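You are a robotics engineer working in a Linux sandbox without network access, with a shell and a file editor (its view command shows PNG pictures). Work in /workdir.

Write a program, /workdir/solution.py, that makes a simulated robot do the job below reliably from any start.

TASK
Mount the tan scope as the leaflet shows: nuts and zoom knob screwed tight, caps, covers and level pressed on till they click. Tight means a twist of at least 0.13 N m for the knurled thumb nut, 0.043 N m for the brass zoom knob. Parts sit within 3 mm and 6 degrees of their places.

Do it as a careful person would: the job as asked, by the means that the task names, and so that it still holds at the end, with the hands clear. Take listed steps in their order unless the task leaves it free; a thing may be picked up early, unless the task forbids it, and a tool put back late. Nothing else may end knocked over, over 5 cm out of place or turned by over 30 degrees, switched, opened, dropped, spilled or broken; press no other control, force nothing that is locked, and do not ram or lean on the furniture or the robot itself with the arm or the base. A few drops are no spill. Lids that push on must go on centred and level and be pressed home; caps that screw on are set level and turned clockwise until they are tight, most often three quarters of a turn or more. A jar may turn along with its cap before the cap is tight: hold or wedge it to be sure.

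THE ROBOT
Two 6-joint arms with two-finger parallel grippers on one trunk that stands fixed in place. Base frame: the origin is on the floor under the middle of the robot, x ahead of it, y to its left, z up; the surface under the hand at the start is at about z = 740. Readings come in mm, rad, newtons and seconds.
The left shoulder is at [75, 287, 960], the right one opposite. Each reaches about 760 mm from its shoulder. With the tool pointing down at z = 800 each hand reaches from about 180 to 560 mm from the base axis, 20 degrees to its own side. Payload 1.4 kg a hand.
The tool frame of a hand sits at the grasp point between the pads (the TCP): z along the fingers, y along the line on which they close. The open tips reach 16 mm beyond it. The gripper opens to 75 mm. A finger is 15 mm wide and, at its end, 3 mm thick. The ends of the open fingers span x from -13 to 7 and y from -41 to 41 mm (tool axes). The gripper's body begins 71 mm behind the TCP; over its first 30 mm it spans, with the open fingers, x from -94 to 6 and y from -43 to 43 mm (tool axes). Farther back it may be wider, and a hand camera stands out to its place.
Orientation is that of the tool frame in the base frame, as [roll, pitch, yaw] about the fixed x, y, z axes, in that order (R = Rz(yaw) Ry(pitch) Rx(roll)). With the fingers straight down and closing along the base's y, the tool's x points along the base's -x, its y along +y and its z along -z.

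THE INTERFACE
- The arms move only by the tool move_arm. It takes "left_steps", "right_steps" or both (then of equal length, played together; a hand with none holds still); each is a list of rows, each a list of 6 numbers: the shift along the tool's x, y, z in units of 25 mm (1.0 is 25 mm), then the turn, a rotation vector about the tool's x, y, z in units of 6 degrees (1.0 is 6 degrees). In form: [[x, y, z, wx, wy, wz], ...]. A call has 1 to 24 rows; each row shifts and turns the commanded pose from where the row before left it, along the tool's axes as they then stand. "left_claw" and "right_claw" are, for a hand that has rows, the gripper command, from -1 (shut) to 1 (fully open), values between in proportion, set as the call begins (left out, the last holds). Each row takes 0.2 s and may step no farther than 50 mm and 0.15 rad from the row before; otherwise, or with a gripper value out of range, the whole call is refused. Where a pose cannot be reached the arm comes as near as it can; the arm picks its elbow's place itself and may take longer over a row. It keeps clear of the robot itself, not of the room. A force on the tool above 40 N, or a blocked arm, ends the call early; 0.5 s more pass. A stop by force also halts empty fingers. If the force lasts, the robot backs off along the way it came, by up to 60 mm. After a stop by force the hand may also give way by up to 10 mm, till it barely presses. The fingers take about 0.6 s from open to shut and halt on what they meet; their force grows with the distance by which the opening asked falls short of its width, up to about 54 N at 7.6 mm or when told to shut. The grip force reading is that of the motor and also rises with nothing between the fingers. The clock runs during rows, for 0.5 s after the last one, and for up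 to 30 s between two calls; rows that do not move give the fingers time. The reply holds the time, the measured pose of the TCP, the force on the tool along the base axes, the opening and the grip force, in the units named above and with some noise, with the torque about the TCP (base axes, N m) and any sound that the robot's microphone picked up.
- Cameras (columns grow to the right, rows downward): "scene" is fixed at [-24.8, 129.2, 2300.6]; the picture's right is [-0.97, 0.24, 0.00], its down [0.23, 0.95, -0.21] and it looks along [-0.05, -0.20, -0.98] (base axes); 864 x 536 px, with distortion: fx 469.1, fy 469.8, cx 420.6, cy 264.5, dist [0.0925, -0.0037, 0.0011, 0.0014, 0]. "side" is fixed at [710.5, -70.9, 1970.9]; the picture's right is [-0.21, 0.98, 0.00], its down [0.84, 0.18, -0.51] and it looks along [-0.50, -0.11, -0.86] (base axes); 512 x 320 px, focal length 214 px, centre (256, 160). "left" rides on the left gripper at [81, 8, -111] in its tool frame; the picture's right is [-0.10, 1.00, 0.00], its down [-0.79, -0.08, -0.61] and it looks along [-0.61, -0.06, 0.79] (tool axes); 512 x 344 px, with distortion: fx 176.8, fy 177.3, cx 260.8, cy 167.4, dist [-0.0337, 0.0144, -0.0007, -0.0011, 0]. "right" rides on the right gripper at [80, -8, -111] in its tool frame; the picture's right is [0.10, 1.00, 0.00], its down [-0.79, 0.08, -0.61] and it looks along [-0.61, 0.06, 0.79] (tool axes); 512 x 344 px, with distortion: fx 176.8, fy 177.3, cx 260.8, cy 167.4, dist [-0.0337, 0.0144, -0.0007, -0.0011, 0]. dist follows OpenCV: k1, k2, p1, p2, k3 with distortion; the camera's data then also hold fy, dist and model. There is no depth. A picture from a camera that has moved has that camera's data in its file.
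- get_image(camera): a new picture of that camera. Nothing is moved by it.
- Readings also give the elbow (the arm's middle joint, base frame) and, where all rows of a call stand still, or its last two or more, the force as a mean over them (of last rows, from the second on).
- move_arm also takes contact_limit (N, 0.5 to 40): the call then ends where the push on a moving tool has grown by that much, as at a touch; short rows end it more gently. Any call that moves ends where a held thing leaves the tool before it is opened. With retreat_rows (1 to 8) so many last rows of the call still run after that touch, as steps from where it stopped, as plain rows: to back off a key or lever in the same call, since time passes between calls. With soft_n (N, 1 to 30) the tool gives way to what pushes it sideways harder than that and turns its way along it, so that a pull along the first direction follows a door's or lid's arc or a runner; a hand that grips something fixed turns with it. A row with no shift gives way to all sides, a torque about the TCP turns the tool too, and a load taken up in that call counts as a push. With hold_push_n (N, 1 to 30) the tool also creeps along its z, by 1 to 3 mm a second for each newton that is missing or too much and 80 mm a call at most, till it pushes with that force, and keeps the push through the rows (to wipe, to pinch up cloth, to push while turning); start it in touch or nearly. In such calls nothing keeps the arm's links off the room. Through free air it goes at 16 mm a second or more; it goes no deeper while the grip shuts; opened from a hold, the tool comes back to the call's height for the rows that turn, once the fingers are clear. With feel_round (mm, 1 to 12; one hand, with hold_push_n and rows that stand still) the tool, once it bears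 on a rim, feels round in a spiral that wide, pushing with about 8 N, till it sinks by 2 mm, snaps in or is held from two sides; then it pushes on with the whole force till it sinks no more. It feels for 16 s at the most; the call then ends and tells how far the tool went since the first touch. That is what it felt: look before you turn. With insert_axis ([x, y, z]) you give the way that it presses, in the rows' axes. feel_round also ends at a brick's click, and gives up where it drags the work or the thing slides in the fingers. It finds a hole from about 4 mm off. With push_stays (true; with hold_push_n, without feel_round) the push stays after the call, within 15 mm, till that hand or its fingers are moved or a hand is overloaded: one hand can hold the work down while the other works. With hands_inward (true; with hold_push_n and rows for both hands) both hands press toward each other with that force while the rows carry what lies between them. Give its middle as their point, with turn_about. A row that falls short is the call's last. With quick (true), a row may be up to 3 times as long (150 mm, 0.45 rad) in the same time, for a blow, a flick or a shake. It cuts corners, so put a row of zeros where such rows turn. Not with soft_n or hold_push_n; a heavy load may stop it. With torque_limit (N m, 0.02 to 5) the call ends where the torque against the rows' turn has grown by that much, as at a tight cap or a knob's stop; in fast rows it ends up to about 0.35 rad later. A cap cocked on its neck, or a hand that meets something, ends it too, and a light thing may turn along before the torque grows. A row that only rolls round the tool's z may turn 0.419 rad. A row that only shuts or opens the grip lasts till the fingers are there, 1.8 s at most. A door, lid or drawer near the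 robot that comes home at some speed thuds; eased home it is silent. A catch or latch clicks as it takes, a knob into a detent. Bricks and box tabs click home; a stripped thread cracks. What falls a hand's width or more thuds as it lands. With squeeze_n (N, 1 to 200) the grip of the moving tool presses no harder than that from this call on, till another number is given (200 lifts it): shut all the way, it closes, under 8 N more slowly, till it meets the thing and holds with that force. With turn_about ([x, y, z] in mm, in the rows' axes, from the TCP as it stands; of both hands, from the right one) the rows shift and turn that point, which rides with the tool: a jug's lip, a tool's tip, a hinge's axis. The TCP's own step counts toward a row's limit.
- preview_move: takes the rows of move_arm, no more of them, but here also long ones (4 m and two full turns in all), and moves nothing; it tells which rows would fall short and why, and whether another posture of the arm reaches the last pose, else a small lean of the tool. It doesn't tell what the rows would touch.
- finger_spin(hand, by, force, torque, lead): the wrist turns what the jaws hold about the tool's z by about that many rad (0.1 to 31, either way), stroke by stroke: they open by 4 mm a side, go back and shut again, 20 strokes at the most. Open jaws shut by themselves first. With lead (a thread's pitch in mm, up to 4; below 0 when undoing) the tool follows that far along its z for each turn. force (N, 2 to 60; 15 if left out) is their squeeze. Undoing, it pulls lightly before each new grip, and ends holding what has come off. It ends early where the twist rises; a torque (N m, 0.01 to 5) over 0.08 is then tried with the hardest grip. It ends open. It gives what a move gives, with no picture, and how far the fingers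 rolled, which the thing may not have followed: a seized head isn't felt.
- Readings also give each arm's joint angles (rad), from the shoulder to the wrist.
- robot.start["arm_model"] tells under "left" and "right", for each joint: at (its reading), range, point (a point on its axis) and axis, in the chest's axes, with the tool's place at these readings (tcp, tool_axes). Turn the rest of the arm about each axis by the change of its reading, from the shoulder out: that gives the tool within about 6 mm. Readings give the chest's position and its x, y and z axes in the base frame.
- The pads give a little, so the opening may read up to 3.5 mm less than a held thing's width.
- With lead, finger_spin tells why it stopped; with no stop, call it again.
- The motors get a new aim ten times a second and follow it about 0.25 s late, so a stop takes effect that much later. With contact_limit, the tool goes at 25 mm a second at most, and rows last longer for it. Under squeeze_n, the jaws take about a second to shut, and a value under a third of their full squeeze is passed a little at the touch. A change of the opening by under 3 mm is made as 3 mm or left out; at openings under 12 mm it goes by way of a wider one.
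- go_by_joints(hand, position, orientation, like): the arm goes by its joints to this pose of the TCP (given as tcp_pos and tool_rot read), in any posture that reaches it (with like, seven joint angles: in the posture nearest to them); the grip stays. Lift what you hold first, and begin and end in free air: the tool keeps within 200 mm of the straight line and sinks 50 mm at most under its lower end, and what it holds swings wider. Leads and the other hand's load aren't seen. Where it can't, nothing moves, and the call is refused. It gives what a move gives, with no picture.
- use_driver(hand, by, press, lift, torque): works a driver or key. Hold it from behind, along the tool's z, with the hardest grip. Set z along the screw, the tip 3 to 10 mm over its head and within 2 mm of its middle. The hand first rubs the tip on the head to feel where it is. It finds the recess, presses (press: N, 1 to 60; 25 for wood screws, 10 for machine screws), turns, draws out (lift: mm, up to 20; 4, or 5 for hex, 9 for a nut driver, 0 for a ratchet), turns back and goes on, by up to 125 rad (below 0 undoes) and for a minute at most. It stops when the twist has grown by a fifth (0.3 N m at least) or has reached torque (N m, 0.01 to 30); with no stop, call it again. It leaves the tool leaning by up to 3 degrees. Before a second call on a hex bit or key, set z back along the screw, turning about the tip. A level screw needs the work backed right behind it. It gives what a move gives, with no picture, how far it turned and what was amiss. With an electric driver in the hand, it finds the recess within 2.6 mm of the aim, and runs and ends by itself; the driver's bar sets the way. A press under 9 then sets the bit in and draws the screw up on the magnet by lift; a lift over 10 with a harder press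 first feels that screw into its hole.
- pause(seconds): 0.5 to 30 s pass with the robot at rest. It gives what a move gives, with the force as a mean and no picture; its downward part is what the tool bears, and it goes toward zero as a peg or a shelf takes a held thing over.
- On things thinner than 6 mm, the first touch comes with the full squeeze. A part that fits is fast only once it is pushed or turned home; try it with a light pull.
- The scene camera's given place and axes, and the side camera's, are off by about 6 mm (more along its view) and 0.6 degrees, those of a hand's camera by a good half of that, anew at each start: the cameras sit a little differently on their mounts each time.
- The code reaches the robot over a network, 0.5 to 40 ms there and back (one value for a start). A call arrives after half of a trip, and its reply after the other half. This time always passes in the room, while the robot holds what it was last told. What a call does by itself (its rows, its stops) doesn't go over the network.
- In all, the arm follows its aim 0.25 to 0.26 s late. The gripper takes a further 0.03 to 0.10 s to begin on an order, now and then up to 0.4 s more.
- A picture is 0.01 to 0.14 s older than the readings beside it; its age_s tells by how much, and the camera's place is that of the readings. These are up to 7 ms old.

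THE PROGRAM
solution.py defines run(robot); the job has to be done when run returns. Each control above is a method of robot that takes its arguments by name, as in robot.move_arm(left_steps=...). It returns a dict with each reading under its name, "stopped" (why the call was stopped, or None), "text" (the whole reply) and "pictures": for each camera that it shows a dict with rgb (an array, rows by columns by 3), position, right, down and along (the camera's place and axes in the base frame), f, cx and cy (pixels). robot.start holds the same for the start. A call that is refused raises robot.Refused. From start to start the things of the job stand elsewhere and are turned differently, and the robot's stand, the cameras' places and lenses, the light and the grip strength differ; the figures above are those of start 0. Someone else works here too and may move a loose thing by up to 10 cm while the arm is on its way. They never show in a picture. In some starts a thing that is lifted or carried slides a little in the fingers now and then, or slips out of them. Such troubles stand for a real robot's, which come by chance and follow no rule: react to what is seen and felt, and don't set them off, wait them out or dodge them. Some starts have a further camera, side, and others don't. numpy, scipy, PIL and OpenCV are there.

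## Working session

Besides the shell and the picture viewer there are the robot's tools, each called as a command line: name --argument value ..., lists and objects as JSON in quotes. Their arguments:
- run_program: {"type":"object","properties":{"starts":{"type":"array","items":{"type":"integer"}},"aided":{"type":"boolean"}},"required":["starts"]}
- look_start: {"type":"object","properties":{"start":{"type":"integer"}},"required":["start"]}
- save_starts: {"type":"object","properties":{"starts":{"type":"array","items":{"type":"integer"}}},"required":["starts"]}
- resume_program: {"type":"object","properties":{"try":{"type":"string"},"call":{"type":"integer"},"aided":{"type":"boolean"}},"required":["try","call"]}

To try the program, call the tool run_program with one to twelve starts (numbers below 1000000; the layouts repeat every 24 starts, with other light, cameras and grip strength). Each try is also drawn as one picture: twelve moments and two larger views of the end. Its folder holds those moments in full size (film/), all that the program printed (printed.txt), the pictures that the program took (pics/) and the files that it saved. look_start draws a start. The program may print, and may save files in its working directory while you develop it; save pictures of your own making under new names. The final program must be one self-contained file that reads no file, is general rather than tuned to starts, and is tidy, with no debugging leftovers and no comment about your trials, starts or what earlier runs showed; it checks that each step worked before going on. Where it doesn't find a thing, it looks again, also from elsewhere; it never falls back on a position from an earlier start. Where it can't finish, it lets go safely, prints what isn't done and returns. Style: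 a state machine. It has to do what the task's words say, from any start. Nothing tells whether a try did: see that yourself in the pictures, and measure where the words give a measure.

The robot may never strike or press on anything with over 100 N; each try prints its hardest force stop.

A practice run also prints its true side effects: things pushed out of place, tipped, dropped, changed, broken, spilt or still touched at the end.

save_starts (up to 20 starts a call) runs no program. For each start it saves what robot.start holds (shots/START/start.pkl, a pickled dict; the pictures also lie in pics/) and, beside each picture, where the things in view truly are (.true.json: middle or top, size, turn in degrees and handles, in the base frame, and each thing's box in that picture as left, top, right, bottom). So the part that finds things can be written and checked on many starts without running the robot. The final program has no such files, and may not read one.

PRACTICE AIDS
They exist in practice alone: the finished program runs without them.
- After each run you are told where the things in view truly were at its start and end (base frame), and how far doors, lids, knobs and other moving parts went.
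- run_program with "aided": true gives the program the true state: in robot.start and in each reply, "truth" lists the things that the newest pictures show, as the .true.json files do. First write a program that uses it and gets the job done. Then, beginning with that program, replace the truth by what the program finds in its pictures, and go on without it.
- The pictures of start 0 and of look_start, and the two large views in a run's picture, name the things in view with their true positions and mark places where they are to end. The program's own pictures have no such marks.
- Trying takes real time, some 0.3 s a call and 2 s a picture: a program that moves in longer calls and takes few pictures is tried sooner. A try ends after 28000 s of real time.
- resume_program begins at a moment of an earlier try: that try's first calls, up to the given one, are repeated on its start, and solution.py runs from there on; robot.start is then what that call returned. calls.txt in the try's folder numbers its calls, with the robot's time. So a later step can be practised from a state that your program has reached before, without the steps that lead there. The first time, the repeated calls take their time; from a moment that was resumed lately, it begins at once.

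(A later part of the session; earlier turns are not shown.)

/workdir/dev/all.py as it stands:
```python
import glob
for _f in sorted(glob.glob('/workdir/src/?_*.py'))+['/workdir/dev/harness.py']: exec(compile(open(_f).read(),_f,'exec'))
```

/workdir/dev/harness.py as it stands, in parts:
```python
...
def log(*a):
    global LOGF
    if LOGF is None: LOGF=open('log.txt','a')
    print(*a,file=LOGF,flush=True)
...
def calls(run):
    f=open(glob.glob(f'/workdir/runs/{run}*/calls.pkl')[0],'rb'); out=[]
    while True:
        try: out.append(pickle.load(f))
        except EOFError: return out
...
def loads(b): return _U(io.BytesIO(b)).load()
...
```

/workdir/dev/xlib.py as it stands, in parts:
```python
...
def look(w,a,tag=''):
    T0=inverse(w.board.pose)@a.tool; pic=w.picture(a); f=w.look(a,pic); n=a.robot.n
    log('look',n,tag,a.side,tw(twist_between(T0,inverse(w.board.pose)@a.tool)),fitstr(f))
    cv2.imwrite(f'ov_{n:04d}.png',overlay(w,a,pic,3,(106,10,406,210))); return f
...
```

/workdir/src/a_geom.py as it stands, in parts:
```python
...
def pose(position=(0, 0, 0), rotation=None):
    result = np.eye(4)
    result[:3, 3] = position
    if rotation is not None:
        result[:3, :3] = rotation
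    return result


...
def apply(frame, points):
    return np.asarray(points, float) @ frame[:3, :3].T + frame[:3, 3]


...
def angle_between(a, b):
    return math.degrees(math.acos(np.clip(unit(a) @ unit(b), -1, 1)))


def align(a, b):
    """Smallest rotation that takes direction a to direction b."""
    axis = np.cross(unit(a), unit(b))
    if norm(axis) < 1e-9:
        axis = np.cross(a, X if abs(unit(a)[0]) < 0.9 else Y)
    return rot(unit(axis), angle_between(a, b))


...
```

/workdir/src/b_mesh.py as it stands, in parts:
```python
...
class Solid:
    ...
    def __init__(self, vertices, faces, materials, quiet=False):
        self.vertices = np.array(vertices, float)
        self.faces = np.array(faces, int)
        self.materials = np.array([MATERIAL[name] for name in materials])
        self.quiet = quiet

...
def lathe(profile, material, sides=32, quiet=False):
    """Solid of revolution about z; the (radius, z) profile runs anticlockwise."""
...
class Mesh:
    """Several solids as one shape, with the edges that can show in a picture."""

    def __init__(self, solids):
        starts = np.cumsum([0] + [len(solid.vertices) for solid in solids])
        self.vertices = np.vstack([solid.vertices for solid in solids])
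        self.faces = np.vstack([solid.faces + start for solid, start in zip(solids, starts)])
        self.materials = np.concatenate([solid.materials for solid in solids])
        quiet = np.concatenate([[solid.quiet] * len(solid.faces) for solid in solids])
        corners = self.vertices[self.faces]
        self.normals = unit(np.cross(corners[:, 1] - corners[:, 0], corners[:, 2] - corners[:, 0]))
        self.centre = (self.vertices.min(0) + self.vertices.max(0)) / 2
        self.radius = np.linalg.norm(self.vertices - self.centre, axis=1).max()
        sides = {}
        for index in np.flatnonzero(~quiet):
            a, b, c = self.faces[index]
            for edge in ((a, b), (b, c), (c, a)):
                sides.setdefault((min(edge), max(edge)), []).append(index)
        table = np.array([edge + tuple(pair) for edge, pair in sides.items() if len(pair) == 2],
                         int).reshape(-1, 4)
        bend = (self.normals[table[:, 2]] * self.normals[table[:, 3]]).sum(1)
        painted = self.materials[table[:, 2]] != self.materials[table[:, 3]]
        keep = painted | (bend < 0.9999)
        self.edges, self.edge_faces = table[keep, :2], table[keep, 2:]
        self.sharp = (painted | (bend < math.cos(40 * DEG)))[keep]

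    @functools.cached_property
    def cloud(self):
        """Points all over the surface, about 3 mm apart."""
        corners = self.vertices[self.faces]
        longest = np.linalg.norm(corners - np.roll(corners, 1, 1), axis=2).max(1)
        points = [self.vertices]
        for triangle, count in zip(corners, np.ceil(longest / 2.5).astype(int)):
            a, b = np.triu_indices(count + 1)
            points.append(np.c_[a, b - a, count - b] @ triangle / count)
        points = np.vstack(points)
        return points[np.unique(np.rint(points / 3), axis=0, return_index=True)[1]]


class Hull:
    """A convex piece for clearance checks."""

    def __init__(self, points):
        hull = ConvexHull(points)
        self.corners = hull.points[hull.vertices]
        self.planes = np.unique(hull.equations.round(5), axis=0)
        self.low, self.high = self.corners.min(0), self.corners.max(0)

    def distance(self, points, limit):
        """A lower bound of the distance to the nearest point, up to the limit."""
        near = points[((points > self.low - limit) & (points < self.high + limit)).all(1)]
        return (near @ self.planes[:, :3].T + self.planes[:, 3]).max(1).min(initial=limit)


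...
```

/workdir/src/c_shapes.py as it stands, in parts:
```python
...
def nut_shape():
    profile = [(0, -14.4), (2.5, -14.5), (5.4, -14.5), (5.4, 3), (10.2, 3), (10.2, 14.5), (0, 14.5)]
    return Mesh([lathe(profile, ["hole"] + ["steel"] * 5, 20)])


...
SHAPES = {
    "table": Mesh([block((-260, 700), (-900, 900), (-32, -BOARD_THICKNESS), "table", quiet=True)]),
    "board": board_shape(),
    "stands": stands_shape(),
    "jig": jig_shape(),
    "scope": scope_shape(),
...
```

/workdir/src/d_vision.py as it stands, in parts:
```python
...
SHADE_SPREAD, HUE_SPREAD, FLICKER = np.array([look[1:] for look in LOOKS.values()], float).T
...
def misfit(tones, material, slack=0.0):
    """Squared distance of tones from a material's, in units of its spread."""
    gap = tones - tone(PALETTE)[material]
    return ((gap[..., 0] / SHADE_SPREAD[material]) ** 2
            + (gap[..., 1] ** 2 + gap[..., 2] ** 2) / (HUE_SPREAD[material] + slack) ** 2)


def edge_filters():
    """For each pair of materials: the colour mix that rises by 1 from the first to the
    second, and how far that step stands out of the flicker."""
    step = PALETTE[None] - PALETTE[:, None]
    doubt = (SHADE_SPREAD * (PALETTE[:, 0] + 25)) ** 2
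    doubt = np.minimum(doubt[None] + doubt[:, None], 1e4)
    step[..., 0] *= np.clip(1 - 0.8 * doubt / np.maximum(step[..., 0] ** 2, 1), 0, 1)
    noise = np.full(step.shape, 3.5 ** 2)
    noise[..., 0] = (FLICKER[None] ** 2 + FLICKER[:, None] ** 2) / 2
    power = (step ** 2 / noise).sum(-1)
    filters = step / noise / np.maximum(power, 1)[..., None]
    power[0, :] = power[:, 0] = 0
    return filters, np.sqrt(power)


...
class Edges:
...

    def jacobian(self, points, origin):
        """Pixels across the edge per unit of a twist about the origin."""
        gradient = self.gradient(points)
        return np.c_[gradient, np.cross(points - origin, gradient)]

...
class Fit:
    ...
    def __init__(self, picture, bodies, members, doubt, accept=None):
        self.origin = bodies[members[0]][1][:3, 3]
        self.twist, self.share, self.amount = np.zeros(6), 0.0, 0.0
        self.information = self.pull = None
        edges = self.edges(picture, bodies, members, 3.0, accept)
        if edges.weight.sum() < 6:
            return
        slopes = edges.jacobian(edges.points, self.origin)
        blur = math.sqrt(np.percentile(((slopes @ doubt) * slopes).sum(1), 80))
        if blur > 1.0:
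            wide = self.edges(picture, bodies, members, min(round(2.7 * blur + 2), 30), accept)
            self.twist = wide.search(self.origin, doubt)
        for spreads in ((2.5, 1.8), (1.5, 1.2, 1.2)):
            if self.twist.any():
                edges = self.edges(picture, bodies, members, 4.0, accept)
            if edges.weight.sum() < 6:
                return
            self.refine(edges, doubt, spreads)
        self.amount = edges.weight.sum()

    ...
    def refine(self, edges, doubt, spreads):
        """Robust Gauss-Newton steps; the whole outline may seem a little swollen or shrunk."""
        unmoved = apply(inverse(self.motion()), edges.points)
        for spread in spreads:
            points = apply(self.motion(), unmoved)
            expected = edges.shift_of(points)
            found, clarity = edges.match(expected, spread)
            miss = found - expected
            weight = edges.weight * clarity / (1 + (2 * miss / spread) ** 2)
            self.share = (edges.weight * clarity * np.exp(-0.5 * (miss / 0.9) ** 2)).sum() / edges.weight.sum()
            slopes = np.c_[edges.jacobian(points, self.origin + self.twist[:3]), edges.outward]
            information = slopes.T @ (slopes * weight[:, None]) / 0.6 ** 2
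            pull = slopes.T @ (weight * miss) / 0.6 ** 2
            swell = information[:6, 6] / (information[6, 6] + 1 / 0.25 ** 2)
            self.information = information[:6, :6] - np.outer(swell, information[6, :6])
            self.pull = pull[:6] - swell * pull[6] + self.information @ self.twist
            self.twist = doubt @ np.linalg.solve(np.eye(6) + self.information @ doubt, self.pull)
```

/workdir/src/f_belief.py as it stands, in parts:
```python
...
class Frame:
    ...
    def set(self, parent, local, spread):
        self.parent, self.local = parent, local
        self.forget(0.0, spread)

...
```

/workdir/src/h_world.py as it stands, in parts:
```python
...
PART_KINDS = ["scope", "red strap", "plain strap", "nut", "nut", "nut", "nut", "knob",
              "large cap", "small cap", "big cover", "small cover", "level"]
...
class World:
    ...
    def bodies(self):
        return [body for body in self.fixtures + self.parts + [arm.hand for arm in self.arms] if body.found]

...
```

```bash
cd /workdir && python3 - <<'E'
import re
s=open('src/b_mesh.py').read()
s=s.replace('''    def __init__(self, solids):
        starts =''','''    def __init__(self, solids, swell=0.25):
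        """swell: by how many pixels the outline may seem too wide or too narrow."""
        self.swell = swell
        starts =''')
s=s.replace('''

class Hull:''','''
    @functools.cached_property
    def rests(self):
        """Poses in which it can lie on the plane z = 0; mirror images and mere rolls count once."""
        corners = self.vertices[self.faces]
        volumes = np.linalg.det(corners)
        weight_at = volumes @ corners.sum(1) / (4 * volumes.sum())
        slim = np.ptp(self.vertices[:, 0]) - np.ptp(self.vertices[:, 1])
        found = []
        for plane in np.unique(ConvexHull(self.vertices).equations.round(4), axis=0):
            frame = pose((0, 0, -plane[3]), align(plane[:3], -Z))
            points = apply(frame, self.vertices)
            foot = ConvexHull(points[points[:, 2] < 0.45, :2], qhull_options="QJ")
            margin = -(foot.equations @ np.r_[apply(frame, weight_at)[:2], 1]).max()
            if abs(slim) < 0.1:
                kind = np.array([math.hypot(*plane[:2]), 0, plane[2]])
            else:
                kind = np.r_[plane[0] if slim < 0 else abs(plane[0]), abs(plane[1]), plane[2]]
            found.append((margin, kind, frame))
        kept = []
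        for margin, kind, frame in sorted(found, key=lambda rest: -rest[0]):
            if margin > 0.5 and all(angle_between(kind, other) > 13 for other, _ in kept):
                kept.append((kind, frame))
        return [frame for _, frame in kept]


class Hull:''')
open('src/b_mesh.py','w').write(s)
s=open('src/c_shapes.py').read()
s=s.replace('''Mesh([lathe(profile, ["hole"] + ["steel"] * 5, 20)])''','''Mesh([lathe(profile, ["hole"] + ["steel"] * 5, 20)], swell=0.8)''')
open('src/c_shapes.py','w').write(s)
s=open('src/d_vision.py').read()
s=s.replace('''        self.origin = bodies[members[0]][1][:3, 3]
''','''        self.origin, self.swell = bodies[members[0]][1][:3, 3], bodies[members[0]][0].swell
''').replace('1 / 0.25 ** 2','1 / self.swell ** 2').replace('''sum(1)]


    def jacobian''','''sum(1)]

    def jacobian''')
s=s.replace('''def edge_filters():''','''def likelihood(tones, material):
    """Log density of tones on a material, with heavy tails."""
    return -3 * np.log1p(misfit(tones, material) / 4) - np.log(SHADE_SPREAD * HUE_SPREAD ** 2)[material]


def edge_filters():''')
open('src/d_vision.py','w').write(s)
E
cat > dev/t9.py <<'E'
exec(open('/workdir/dev/all.py').read())
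for k in set(PART_KINDS):
    t=time.time(); print(k,[(r[2,:3].round(2).tolist(),round(r[2,3],1)) for r in SHAPES[k].rests],'%.2f'%(time.time()-t))
n,w=loads(open('/workdir/runs/013_start1/ck_straps.pkl','rb').read()); a=w.arms[1]
d=[d for n,nm,kw,d in calls('013') if n==123][0]
class R: get_image=lambda s,camera:d
a.robot=R()
import cProfile,pstats
pr=cProfile.Profile(); pr.enable(); f=w.look(a); pr.disable(); pstats.Stats(pr).sort_stats('cumtime').print_stats(12)
import resource; print(resource.getrusage(0).ru_maxrss)
E
OMP_NUM_THREADS=1 python3 dev/t9.py | cut -c1-260 | grep -v '^$'
```

```text
large cap [([0.0, 0.0, 1.0], np.float64(10.0)), ([-0.0, 0.0, -1.0], np.float64(10.0)), ([-0.71, 0.71, 0.0], np.float64(16.8))] 0.01
level [([-0.0, 0.0, -1.0], np.float64(20.1)), ([-1.0, 0.0, 0.0], np.float64(14.6)), ([0.0, 1.0, 0.0], np.float64(7.6)), ([-0.57, 0.0, 0.82], np.float64(1.7)), ([0.0, 0.0, 1.0], np.float64(-0.0))] 0.00
scope [([0.0, 1.0, 0.0], np.float64(161.8)), ([0.78, 0.02, -0.63], np.float64(29.0)), ([1.0, 0.03, 0.01], np.float64(30.5)), ([0.01, 0.05, -1.0], np.float64(33.1)), ([0.39, -0.02, 0.92], np.float64(23.8)), ([-0.39, -0.02, 0.92], np.float64(23.8)), ([-0.93, -0.
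red strap [([0.0, 1.0, 0.0], np.float64(9.8)), ([0.0, 0.0, 1.0], np.float64(0.0)), ([-0.0, 0.0, -1.0], np.float64(27.0)), ([0.63, 0.0, -0.78], np.float64(27.8))] 0.00
small cap [([0.0, 0.0, 1.0], np.float64(9.7)), ([-0.0, 0.0, -1.0], np.float64(9.7)), ([-0.71, 0.71, 0.0], np.float64(13.9))] 0.00
small cover [([0.0, 0.0, 1.0], np.float64(8.7)), ([-0.0, 0.0, -1.0], np.float64(8.7)), ([-0.71, 0.71, 0.0], np.float64(23.5))] 0.00
big cover [([0.0, 0.0, 1.0], np.float64(8.7)), ([-0.0, 0.0, -1.0], np.float64(8.7)), ([-0.71, 0.71, 0.0], np.float64(28.8))] 0.00
plain strap [([0.0, 0.0, 1.0], np.float64(0.0)), ([0.0, 1.0, 0.0], np.float64(9.8)), ([0.1, 0.0, -0.99], np.float64(20.0)), ([-0.38, 0.0, -0.92], np.float64(20.1))] 0.00
knob [([-0.0, 0.0, -1.0], np.float64(17.0)), ([0.0, 0.0, 1.0], np.float64(17.0)), ([-0.71, 0.71, 0.0], np.float64(6.9))] 0.01
nut [([-0.0, 0.0, -1.0], np.float64(14.5)), ([0.0, 0.0, 1.0], np.float64(14.5)), ([-0.89, 0.45, -0.0], np.float64(10.1)), ([0.15, 0.95, 0.26], np.float64(8.9))] 0.01
         139249 function calls (138634 primitive calls) in 0.211 seconds
   Ordered by: cumulative time
   List reduced from 285 to 12 due to restriction <12>
   ncalls  tottime  percall  cumtime  percall filename:lineno(function)
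        1    0.000    0.000    0.211    0.211 /workdir/src/h_world.py:71(look)
       17    0.000    0.000    0.180    0.011 /workdir/src/h_world.py:50(fit)
       17    0.000    0.000    0.168    0.010 /workdir/src/d_vision.py:281(__init__)
       29    0.000    0.000    0.146    0.005 /workdir/src/d_vision.py:304(edges)
       29    0.001    0.000    0.145    0.005 /workdir/src/d_vision.py:169(__init__)
       55    0.043    0.001    0.124    0.002 /workdir/src/d_vision.py:100(cast)
       25    0.003    0.000    0.084    0.003 /workdir/src/d_vision.py:198(measure)
     1567    0.030    0.000    0.030    0.000 {method 'nonzero' of 'numpy.ndarray' objects}
       24    0.002    0.000    0.019    0.001 /workdir/src/d_vision.py:312(refine)
98912
```

```bash
cd /workdir; ls; ls src dev runs; wc -l src/* dev/*
```

```text
dev
pics
runs
shots
solution.py
src
start0
tab.py
dev:
P.pkl
all.py
ba.py
colours.py
e1.py
e2.py
e3.py
e4.py
errm.py
fitall.py
fitfinger.py
harness.py
lib0.py
mk.sh
mont.py
ov.py
pm.py
show.py
t1.py
t2.py
t3.py
t4.py
t5.py
t6.py
t7.py
t8.py
t9.py
tr.py
x1.py
x2.py
x3.py
x4.py
x5.py
x6.py
x7.py
x8.py
x9.py
xlib.py
zoom.py

runs:
002_start1
004_start0
005_start7
006_start5
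007_start16
007_start2
007_start9
008_start1
009_start1
010_start1
011_start1
012_start1
013_start1
014_start1
015_start1
016_start1
017_start1
018_start1
019_start1
020_start1

src:
a_geom.py
b_mesh.py
c_shapes.py
d_vision.py
e_kinematics.py
f_belief.py
g_arm.py
h_world.py
i_plan.py
    91 src/a_geom.py
   202 src/b_mesh.py
   150 src/c_shapes.py
   330 src/d_vision.py
    75 src/e_kinematics.py
   165 src/f_belief.py
   135 src/g_arm.py
   126 src/h_world.py
   135 src/i_plan.py
   106 dev/P.pkl
     2 dev/all.py
   130 dev/ba.py
    21 dev/colours.py
    24 dev/e1.py
    48 dev/e2.py
    20 dev/e3.py
    28 dev/e4.py
    29 dev/errm.py
    13 dev/fitall.py
    48 dev/fitfinger.py
    81 dev/harness.py
    67 dev/lib0.py
     3 dev/mk.sh
    16 dev/mont.py
     7 dev/ov.py
    76 dev/pm.py
    22 dev/show.py
    16 dev/t1.py
    12 dev/t2.py
     8 dev/t3.py
    14 dev/t4.py
     8 dev/t5.py
    18 dev/t6.py
    19 dev/t7.py
    24 dev/t8.py
    10 dev/t9.py
     8 dev/tr.py
    19 dev/x1.py
    22 dev/x2.py
    13 dev/x3.py
    20 dev/x4.py
    13 dev/x5.py
    18 dev/x6.py
     9 dev/x7.py
    17 dev/x8.py
    24 dev/x9.py
   133 dev/xlib.py
    10 dev/zoom.py
  2585 total
```

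```bash
cd /workdir; cat src/a_geom.py src/b_mesh.py src/c_shapes.py
```

```text
import functools
import itertools
import math

import cv2
import numpy as np
from scipy.spatial import ConvexHull
from scipy.spatial.transform import Rotation

# ---------------------------------------------------------------------------
# Rigid motions. Poses are 4 x 4 matrices, lengths are millimetres.
# ---------------------------------------------------------------------------

DEG = math.pi / 180
X, Y, Z = np.eye(3)
DOWN = np.diag([-1.0, 1.0, -1.0])


def norm(v):
    return float(np.linalg.norm(v))


def unit(v):
    v = np.asarray(v, float)
    return v / np.maximum(np.linalg.norm(v, axis=-1, keepdims=True), 1e-12)


def turn(vector):
    """Rotation matrix of a rotation vector."""
    return cv2.Rodrigues(np.array(vector, float))[0]


def rotvec(matrix):
    return Rotation.from_matrix(matrix[:3, :3]).as_rotvec()


def rot(axis, degrees):
    return turn(np.asarray(axis) * degrees * DEG)


def pose(position=(0, 0, 0), rotation=None):
    result = np.eye(4)
    result[:3, 3] = position
    if rotation is not None:
        result[:3, :3] = rotation
    return result


def inverse(frame):
    return pose(-frame[:3, :3].T @ frame[:3, 3], frame[:3, :3].T)


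def apply(frame, points):
    return np.asarray(points, float) @ frame[:3, :3].T + frame[:3, 3]


def shifted(frame, shift):
    return pose(frame[:3, 3] + shift, frame[:3, :3])


def nudged(frame, twist):
    """The frame shifted and turned about its own origin, along the outer axes."""
    return pose(frame[:3, 3] + twist[:3], turn(twist[3:]) @ frame[:3, :3])


def twist_between(start, end):
    return np.r_[end[:3, 3] - start[:3, 3], rotvec(end[:3, :3] @ start[:3, :3].T)]


def travel_of(twist):
    """How far a twist moves things, a turn counted at a hand's length."""
    return norm(twist[:3]) + 150 * norm(twist[3:])


def angle_between(a, b):
    return math.degrees(math.acos(np.clip(unit(a) @ unit(b), -1, 1)))


def align(a, b):
    """Smallest rotation that takes direction a to direction b."""
    axis = np.cross(unit(a), unit(b))
    if norm(axis) < 1e-9:
        axis = np.cross(a, X if abs(unit(a)[0]) < 0.9 else Y)
    return rot(unit(axis), angle_between(a, b))


def hand_axes(yaw=0.0, lean=0.0, side=0.0):
    """Tool axes: fingers down, leaned away from the camera, then yawed."""
    return rot(Z, yaw) @ rot(Y, -lean) @ rot(X, side) @ DOWN


# ---------------------------------------------------------------------------
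# Triangle meshes
# ---------------------------------------------------------------------------

# Each material under neutral light: its colour, how much its brightness and its hue vary,
# and how strongly its brightness flickers from pixel to pixel.
LOOKS = {
    "unknown": ((115, 112, 108), 9.0, 9.0, 8),
    "table": ((160, 124, 84), 0.26, 0.05, 9),
    "green": ((127, 142, 119), 0.20, 0.025, 5),
    "black": ((37, 37, 38), 0.33, 0.05, 6),
    "steel": ((106, 107, 108), 0.42, 0.04, 35),
    "plate": ((89, 91, 94), 0.30, 0.035, 5),
    "tan": ((125, 102, 68), 0.27, 0.04, 7),
    "brass": ((114, 88, 28), 0.32, 0.09, 14),
    "orange": ((132, 60, 23), 0.36, 0.11, 7),
    "red": ((120, 37, 32), 0.30, 0.12, 7),
    "lime": ((165, 185, 72), 0.25, 0.12, 12),
    "wood": ((112, 88, 56), 0.36, 0.05, 7),
    "finger": ((42, 41, 37), 0.42, 0.07, 5),
    "hole": ((18, 17, 17), 0.45, 0.15, 6),
    "label": ((165, 158, 146), 0.30, 0.05, 20),
}
MATERIAL = {name: index for index, name in enumerate(LOOKS)}


class Solid:
    """Triangles with one material each; 'quiet' solids hide things but give no edges."""

    def __init__(self, vertices, faces, materials, quiet=False):
        self.vertices = np.array(vertices, float)
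        self.faces = np.array(faces, int)
        self.materials = np.array([MATERIAL[name] for name in materials])
        self.quiet = quiet

    def at(self, position=(0, 0, 0), rotation=None):
        self.vertices = apply(pose(position, rotation), self.vertices)
        return self


def lathe(profile, material, sides=32, quiet=False):
    """Solid of revolution about z; the (radius, z) profile runs anticlockwise."""
    names = [material] * (len(profile) - 1) if isinstance(material, str) else material
    angles = np.arange(sides) * 2 * math.pi / sides
    vertices, rings = [], []
    for radius, height in profile:
        count = sides if radius > 0 else 1
        rings.append(len(vertices) + np.arange(sides + 1) % count)
        vertices += [(radius * math.cos(a), radius * math.sin(a), height) for a in angles[:count]]
    faces, materials = [], []
    for low, high, name in zip(rings, rings[1:], names):
        for k in range(sides):
            for face in ((low[k], low[k + 1], high[k + 1]), (low[k], high[k + 1], high[k])):
                if len(set(face)) == 3:
                    faces.append(face)
                    materials.append(name)
    return Solid(vertices, faces, materials, quiet)


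def rod(radius, low, high, material, sides=24, quiet=False):
    return lathe([(0, low), (radius, low), (radius, high), (0, high)], material, sides, quiet)


def ear_triangles(outline):
    """Triangulates a simple anticlockwise polygon."""
    def area(a, b, c):
        return (b[0] - a[0]) * (c[1] - a[1]) - (b[1] - a[1]) * (c[0] - a[0])

    left, triangles = list(range(len(outline))), []
    while len(left) > 3:
        for k in range(len(left)):
            ear = left[k - 2], left[k - 1], left[k]
            a, b, c = (outline[i] for i in ear)
            others = (outline[i] for i in left if i not in ear)
            if area(a, b, c) > 1e-6 and not any(
                    min(area(a, b, p), area(b, c, p), area(c, a, p)) > -1e-6 for p in others):
                break
        triangles.append(ear)
        left.remove(ear[1])
    return triangles + [tuple(left)]


def prism(outline, low, high, material, quiet=False):
    """An anticlockwise (x, z) outline drawn out along y; the two ends may be lists."""
    n = len(outline)
    lows, highs = np.broadcast_to(low, n), np.broadcast_to(high, n)
    vertices = [(x, y, z) for ends in (lows, highs) for (x, z), y in zip(outline, ends)]
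    faces = []
    for a, b, c in ear_triangles(outline):
        faces += [(a, b, c), (n + a, n + c, n + b)]
    for a in range(n):
        b = (a + 1) % n
        faces += [(a, n + a, n + b), (a, n + b, b)]
    return Solid(vertices, faces, [material] * len(faces), quiet)


def block(xs, ys, zs, material, quiet=False):
    outline = [(xs[0], zs[0]), (xs[1], zs[0]), (xs[1], zs[1]), (xs[0], zs[1])]
    return prism(outline, ys[0], ys[1], material, quiet)


def loft(sections, material, quiet=False):
    """A solid through rectangles (z, x from, x to, y from, y to), lowest z first."""
    vertices = [(x, y, z) for z, x0, x1, y0, y1 in sections
                for x, y in ((x0, y0), (x1, y0), (x1, y1), (x0, y1))]
    top = len(vertices) - 4
    faces = [(0, 2, 1), (0, 3, 2), (top, top + 1, top + 2), (top, top + 2, top + 3)]
    for base, k in itertools.product(range(0, top, 4), range(4)):
        a, b = base + k, base + (k + 1) % 4
        faces += [(a, b, b + 4), (a, b + 4, a + 4)]
    return Solid(vertices, faces, [material] * len(faces), quiet)


def arc(radius, start, end, centre_z=0.0, steps=12):
    return [(radius * math.cos(a), centre_z + radius * math.sin(a))
            for a in np.linspace(start, end, steps + 1)]


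class Mesh:
    """Several solids as one shape, with the edges that can show in a picture."""

    def __init__(self, solids, swell=0.25):
        """swell: by how many pixels the outline may seem too wide or too narrow."""
        self.swell = swell
        starts = np.cumsum([0] + [len(solid.vertices) for solid in solids])
        self.vertices = np.vstack([solid.vertices for solid in solids])
        self.faces = np.vstack([solid.faces + start for solid, start in zip(solids, starts)])
        self.materials = np.concatenate([solid.materials for solid in solids])
        quiet = np.concatenate([[solid.quiet] * len(solid.faces) for solid in solids])
        corners = self.vertices[self.faces]
        self.normals = unit(np.cross(corners[:, 1] - corners[:, 0], corners[:, 2] - corners[:, 0]))
        self.centre = (self.vertices.min(0) + self.vertices.max(0)) / 2
        self.radius = np.linalg.norm(self.vertices - self.centre, axis=1).max()
        sides = {}
        for index in np.flatnonzero(~quiet):
            a, b, c = self.faces[index]
            for edge in ((a, b), (b, c), (c, a)):
                sides.setdefault((min(edge), max(edge)), []).append(index)
        table = np.array([edge + tuple(pair) for edge, pair in sides.items() if len(pair) == 2],
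                         int).reshape(-1, 4)
        bend = (self.normals[table[:, 2]] * self.normals[table[:, 3]]).sum(1)
        painted = self.materials[table[:, 2]] != self.materials[table[:, 3]]
        keep = painted | (bend < 0.9999)
        self.edges, self.edge_faces = table[keep, :2], table[keep, 2:]
        self.sharp = (painted | (bend < math.cos(40 * DEG)))[keep]

    def cloud(self):
        """Points all over the surface, about 3 mm apart."""
        corners = self.vertices[self.faces]
        longest = np.linalg.norm(corners - np.roll(corners, 1, 1), axis=2).max(1)
        points = [self.vertices]
        for triangle, count in zip(corners, np.ceil(longest / 2.5).astype(int)):
            a, b = np.triu_indices(count + 1)
            points.append(np.c_[a, b - a, count - b] @ triangle / count)
        points = np.vstack(points)
        return points[np.unique(np.rint(points / 3), axis=0, return_index=True)[1]]

    def rests(self):
        """Poses in which it can lie on the plane z = 0; mirror images and mere rolls count once."""
        corners = self.vertices[self.faces]
        volumes = np.linalg.det(corners)
        weight_at = volumes @ corners.sum(1) / (4 * volumes.sum())
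        slim = np.ptp(self.vertices[:, 0]) - np.ptp(self.vertices[:, 1])
        found = []
        for plane in np.unique(ConvexHull(self.vertices).equations.round(4), axis=0):
            frame = pose((0, 0, -plane[3]), align(plane[:3], -Z))
            points = apply(frame, self.vertices)
            foot = ConvexHull(points[points[:, 2] < 0.45, :2], qhull_options="QJ")
            margin = -(foot.equations @ np.r_[apply(frame, weight_at)[:2], 1]).max()
            if abs(slim) < 0.1:
                kind = np.array([math.hypot(*plane[:2]), 0, plane[2]])
            else:
                kind = np.r_[plane[0] if slim < 0 else abs(plane[0]), abs(plane[1]), plane[2]]
            found.append((margin, kind, frame))
        kept = []
        for margin, kind, frame in sorted(found, key=lambda rest: -rest[0]):
            if margin > 0.5 and all(angle_between(kind, other) > 13 for other, _ in kept):
                kept.append((kind, frame))
        return [frame for _, frame in kept]


class Hull:
    """A convex piece for clearance checks."""

    def __init__(self, points):
        hull = ConvexHull(points)
        self.corners = hull.points[hull.vertices]
        self.planes = np.unique(hull.equations.round(5), axis=0)
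        self.low, self.high = self.corners.min(0), self.corners.max(0)

    def distance(self, points, limit):
        """A lower bound of the distance to the nearest point, up to the limit."""
        near = points[((points > self.low - limit) & (points < self.high + limit)).all(1)]
        return (near @ self.planes[:, :3].T + self.planes[:, 3]).max(1).min(initial=limit)


def box_corners(xs, ys, zs):
    return np.array(list(itertools.product(xs, ys, zs)), float)


# ---------------------------------------------------------------------------
# The things of the job. The board's frame has its origin on the board's top
# under the middle of the jig; a part goes onto its seat along its own -z.
# ---------------------------------------------------------------------------

BOARD_HALF = np.array([155.0, 430.0])
BOARD_THICKNESS = 12.0
AXIS_HEIGHT = 60.0
SADDLE_TOP = 59.3
STUD_X, STUD_Y, STUD_TOP = 29.0, 52.0, 75.0
EAR = 6.9
SEAT_TOP = 27.0
BOSS_Y, BOSS_TOP = 92.4, 29.3
ALONG_Y = rot(X, -90)


def span(middle, half):
    return middle - half, middle + half


def spot(radius, x, y, z):
    """The dark mouth of a hole."""
    return rod(radius, z - 0.3, z + 0.05, "hole", 16).at((x, y, 0))


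def board_shape():
    xs, ys = span(0, BOARD_HALF[0]), span(0, BOARD_HALF[1])
    return Mesh([block(xs, ys, (-BOARD_THICKNESS, -0.1), "wood", quiet=True),
                 block(xs, ys, (-0.2, 0), "green"),
                 block((-152, -136.3), (-416.7, -305.3), (-0.1, 0.1), "label")])


def stands_shape():
    """The pegs, blocks and cradle that the parts are laid out on."""
    solids = [rod(2.1, 0, 11.7, "wood", 10).at((x, y, 0)) for x in (-70.4, -10.1) for y in (-230.4, -285.4)]
    solids += [block(span(-20, 11.8), span(-370, 11.8), (0, 14), "wood"),
               block(span(101.2, 14.6), span(-371.2, 8.7), (0, 12), "wood"),
               block(span(110, 17), span(215, 11.5), (0, 16), "wood", quiet=True)]
    for place, axes, offset in (((-74, -164, 0), None, 19.3), ((-59, 364, 0), None, 18),
                                ((-70, 281, 0), rot(Z, 90), 14)):
        solids += [block(span(x, 3.5), span(0, 11), (0, 5), "wood", quiet=True).at(place, axes)
                   for x in (-offset, offset)]
    fork = [(-23.4, 0), (23.4, 0), (23.4, 30.3), (15.3, 30.3), (15.3, 19), (-15.3, 19), (-15.3, 30.3), (-23.4, 30.3)]
    solids += [prism(fork, *span(y, 7.8), "wood", quiet=True).at((110, 0, 0)) for y in (153.4, 273.7)]
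    return Mesh(solids)


def jig_shape():
    solids = [block(span(0, 45), span(0, 100), (0, 13.8), "plate"),
              block((-43, -25), (-70, 0), (13.7, 13.9), "label"),
              block(span(0, 10.5), span(0, 84), (13.8, 22), "steel", quiet=True),
              block(span(0, 16.8), span(0, 63.7), (18.3, 39.6), "black")]
    dip = math.asin((AXIS_HEIGHT - SADDLE_TOP) / 15.2)
    saddle = ([(-36, 37), (36, 37), (36, SADDLE_TOP)] + arc(15.2, -dip, dip - math.pi, AXIS_HEIGHT)
              + [(-36, SADDLE_TOP)])
    for y in (-STUD_Y, STUD_Y):
        solids.append(prism(saddle, *span(y, 9.9), "black"))
        solids += [rod(2.4, SADDLE_TOP, STUD_TOP, "steel", 12).at((x, y, 0)) for x in (-STUD_X, STUD_X)]
    return Mesh(solids)


def scope_shape():
    outline = [((0, -154), "hole"), ((23, -154), "hole"), ((23, -161.8), "black"), ((25.7, -161.8), "black"),
               ((25.7, -151.6), "tan"), ((25.7, -120.7), "tan"), ((15, -77.9), "tan"), ((15, 72.1), "tan"),
               ((20.9, 80.9), "tan"), ((20.9, 84.3), "black"), ((22.3, 84.3), "black"), ((22.3, 100.4), "black"),
               ((20.9, 100.4), "tan"), ((20.9, 151.9), "black"), ((20.9, 162.2), "black"),
               ((17.5, 162.2), "hole"), ((17.5, 156), "hole"), ((0, 156), "hole")]
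    points, materials = zip(*outline)
    return Mesh([lathe(points, materials, 28).at(rotation=ALONG_Y),
                 block(span(0, 18.2), span(0, 19.4), span(0, 17.8), "tan"),
                 rod(11, 17.8, 32.6, "brass"),
                 rod(8.8, 18.2, 30.2, "brass").at(rotation=rot(Y, -90)),
                 rod(5.6, 21, BOSS_TOP, "tan", 16).at((0, BOSS_Y, 0)),
                 spot(2.2, 0, BOSS_Y, BOSS_TOP)])


def strap_shape(with_seat):
    inner, outer = math.asin(0.5 / 15.4), math.asin((EAR + 0.5) / 20.6)
    outline = ([(-35.8, 0)] + arc(15.4, math.pi - inner, inner, -0.5) + [(35.8, 0), (35.8, EAR)]
               + arc(20.6, outer, math.pi - outer, -0.5) + [(-35.8, EAR)])
    solids = [prism(outline, -9.8, 9.8, "black")] + [spot(2.7, x, 0, EAR) for x in (-STUD_X, STUD_X)]
    if with_seat:
        solids += [block(span(0, 10.8), span(0, 9.8), (19, SEAT_TOP), "red"), spot(3.5, 0, 0, SEAT_TOP)]
    return Mesh(solids)


def nut_shape():
    profile = [(0, -14.4), (2.5, -14.5), (5.4, -14.5), (5.4, 3), (10.2, 3), (10.2, 14.5), (0, 14.5)]
    return Mesh([lathe(profile, ["hole"] + ["steel"] * 5, 20)], swell=0.8)


def knob_shape():
    profile = [(0, -17), (1.9, -17), (1.9, -8), (4.6, -8), (4.6, 0), (7, 0), (7, 17), (0, 17)]
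    return Mesh([lathe(profile, ["steel"] * 2 + ["brass"] * 5, 20)])


def level_shape():
    return Mesh([block(span(0, 14.6), span(0, 7.6), (8, 19.7), "red"),
                 block(span(0, 11), span(0, 3.3), (18.7, 20.1), "lime"),
                 rod(3, 0, 8, "black", 12)])


def cup_shape(radius, height, bore, material):
    top = height / 2
    return Mesh([lathe([(0, top - 2.5), (bore, top - 2.5), (bore, -top), (radius, -top), (radius, top), (0, top)],
                       material, 28)])


# Sections of one finger: z, x from and to, y from and to, counted from the pad.
FINGER = [(-58, -92, 6, 2, 24), (-42, -55, 6, 1.6, 20), (-11.3, -28.4, 6, 0.7, 7.3), (14.7, -5.6, 6, -0.1, 2.6)]
PALM = (-94, 7), (-65, 65), (-200, -55)


@functools.lru_cache(maxsize=8)
def hand_shape(opening):
    half = opening / 2
    return Mesh([loft([(z, a, b, half + c, half + d) for z, a, b, c, d in FINGER], "finger"),
                 loft([(z, a, b, -half - d, -half - c) for z, a, b, c, d in FINGER], "finger"),
                 block(*PALM, "finger", quiet=True)])


@functools.lru_cache(maxsize=None)
def hand_hulls(opening):
    """The fingers, the palm, the wrist and the camera on its stalk."""
    rings = [box_corners((a, b), (opening / 2 + c, opening / 2 + d), [z]) for z, a, b, c, d in FINGER]
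    fingers = [Hull(np.vstack(pair) * (1, side, 1)) for pair in zip(rings, rings[1:]) for side in (1, -1)]
    camera = [(x, y, z) for x, z in ((70, -118), (93, -100), (110, -123), (87, -142)) for y in (-26, 26)]
    return fingers + [Hull(box_corners(PALM[0], PALM[1], (-100, -55))),
                      Hull(box_corners((-100, 12), (-56, 56), (-215, -100))),
                      Hull(camera), Hull(box_corners((0, 85), (-22, 22), (-150, -108)))]


SHAPES = {
    "table": Mesh([block((-260, 700), (-900, 900), (-32, -BOARD_THICKNESS), "table", quiet=True)]),
    "board": board_shape(),
    "stands": stands_shape(),
    "jig": jig_shape(),
    "scope": scope_shape(),
    "red strap": strap_shape(True),
    "plain strap": strap_shape(False),
    "nut": nut_shape(),
    "knob": knob_shape(),
    "large cap": cup_shape(16.9, 20, 12, "black"),
    "small cap": cup_shape(14, 19.4, 9.5, "black"),
    "big cover": cup_shape(29, 17.4, 26, "orange"),
    "small cover": cup_shape(23.6, 17.4, 21, "orange"),
    "level": level_shape(),
}
```

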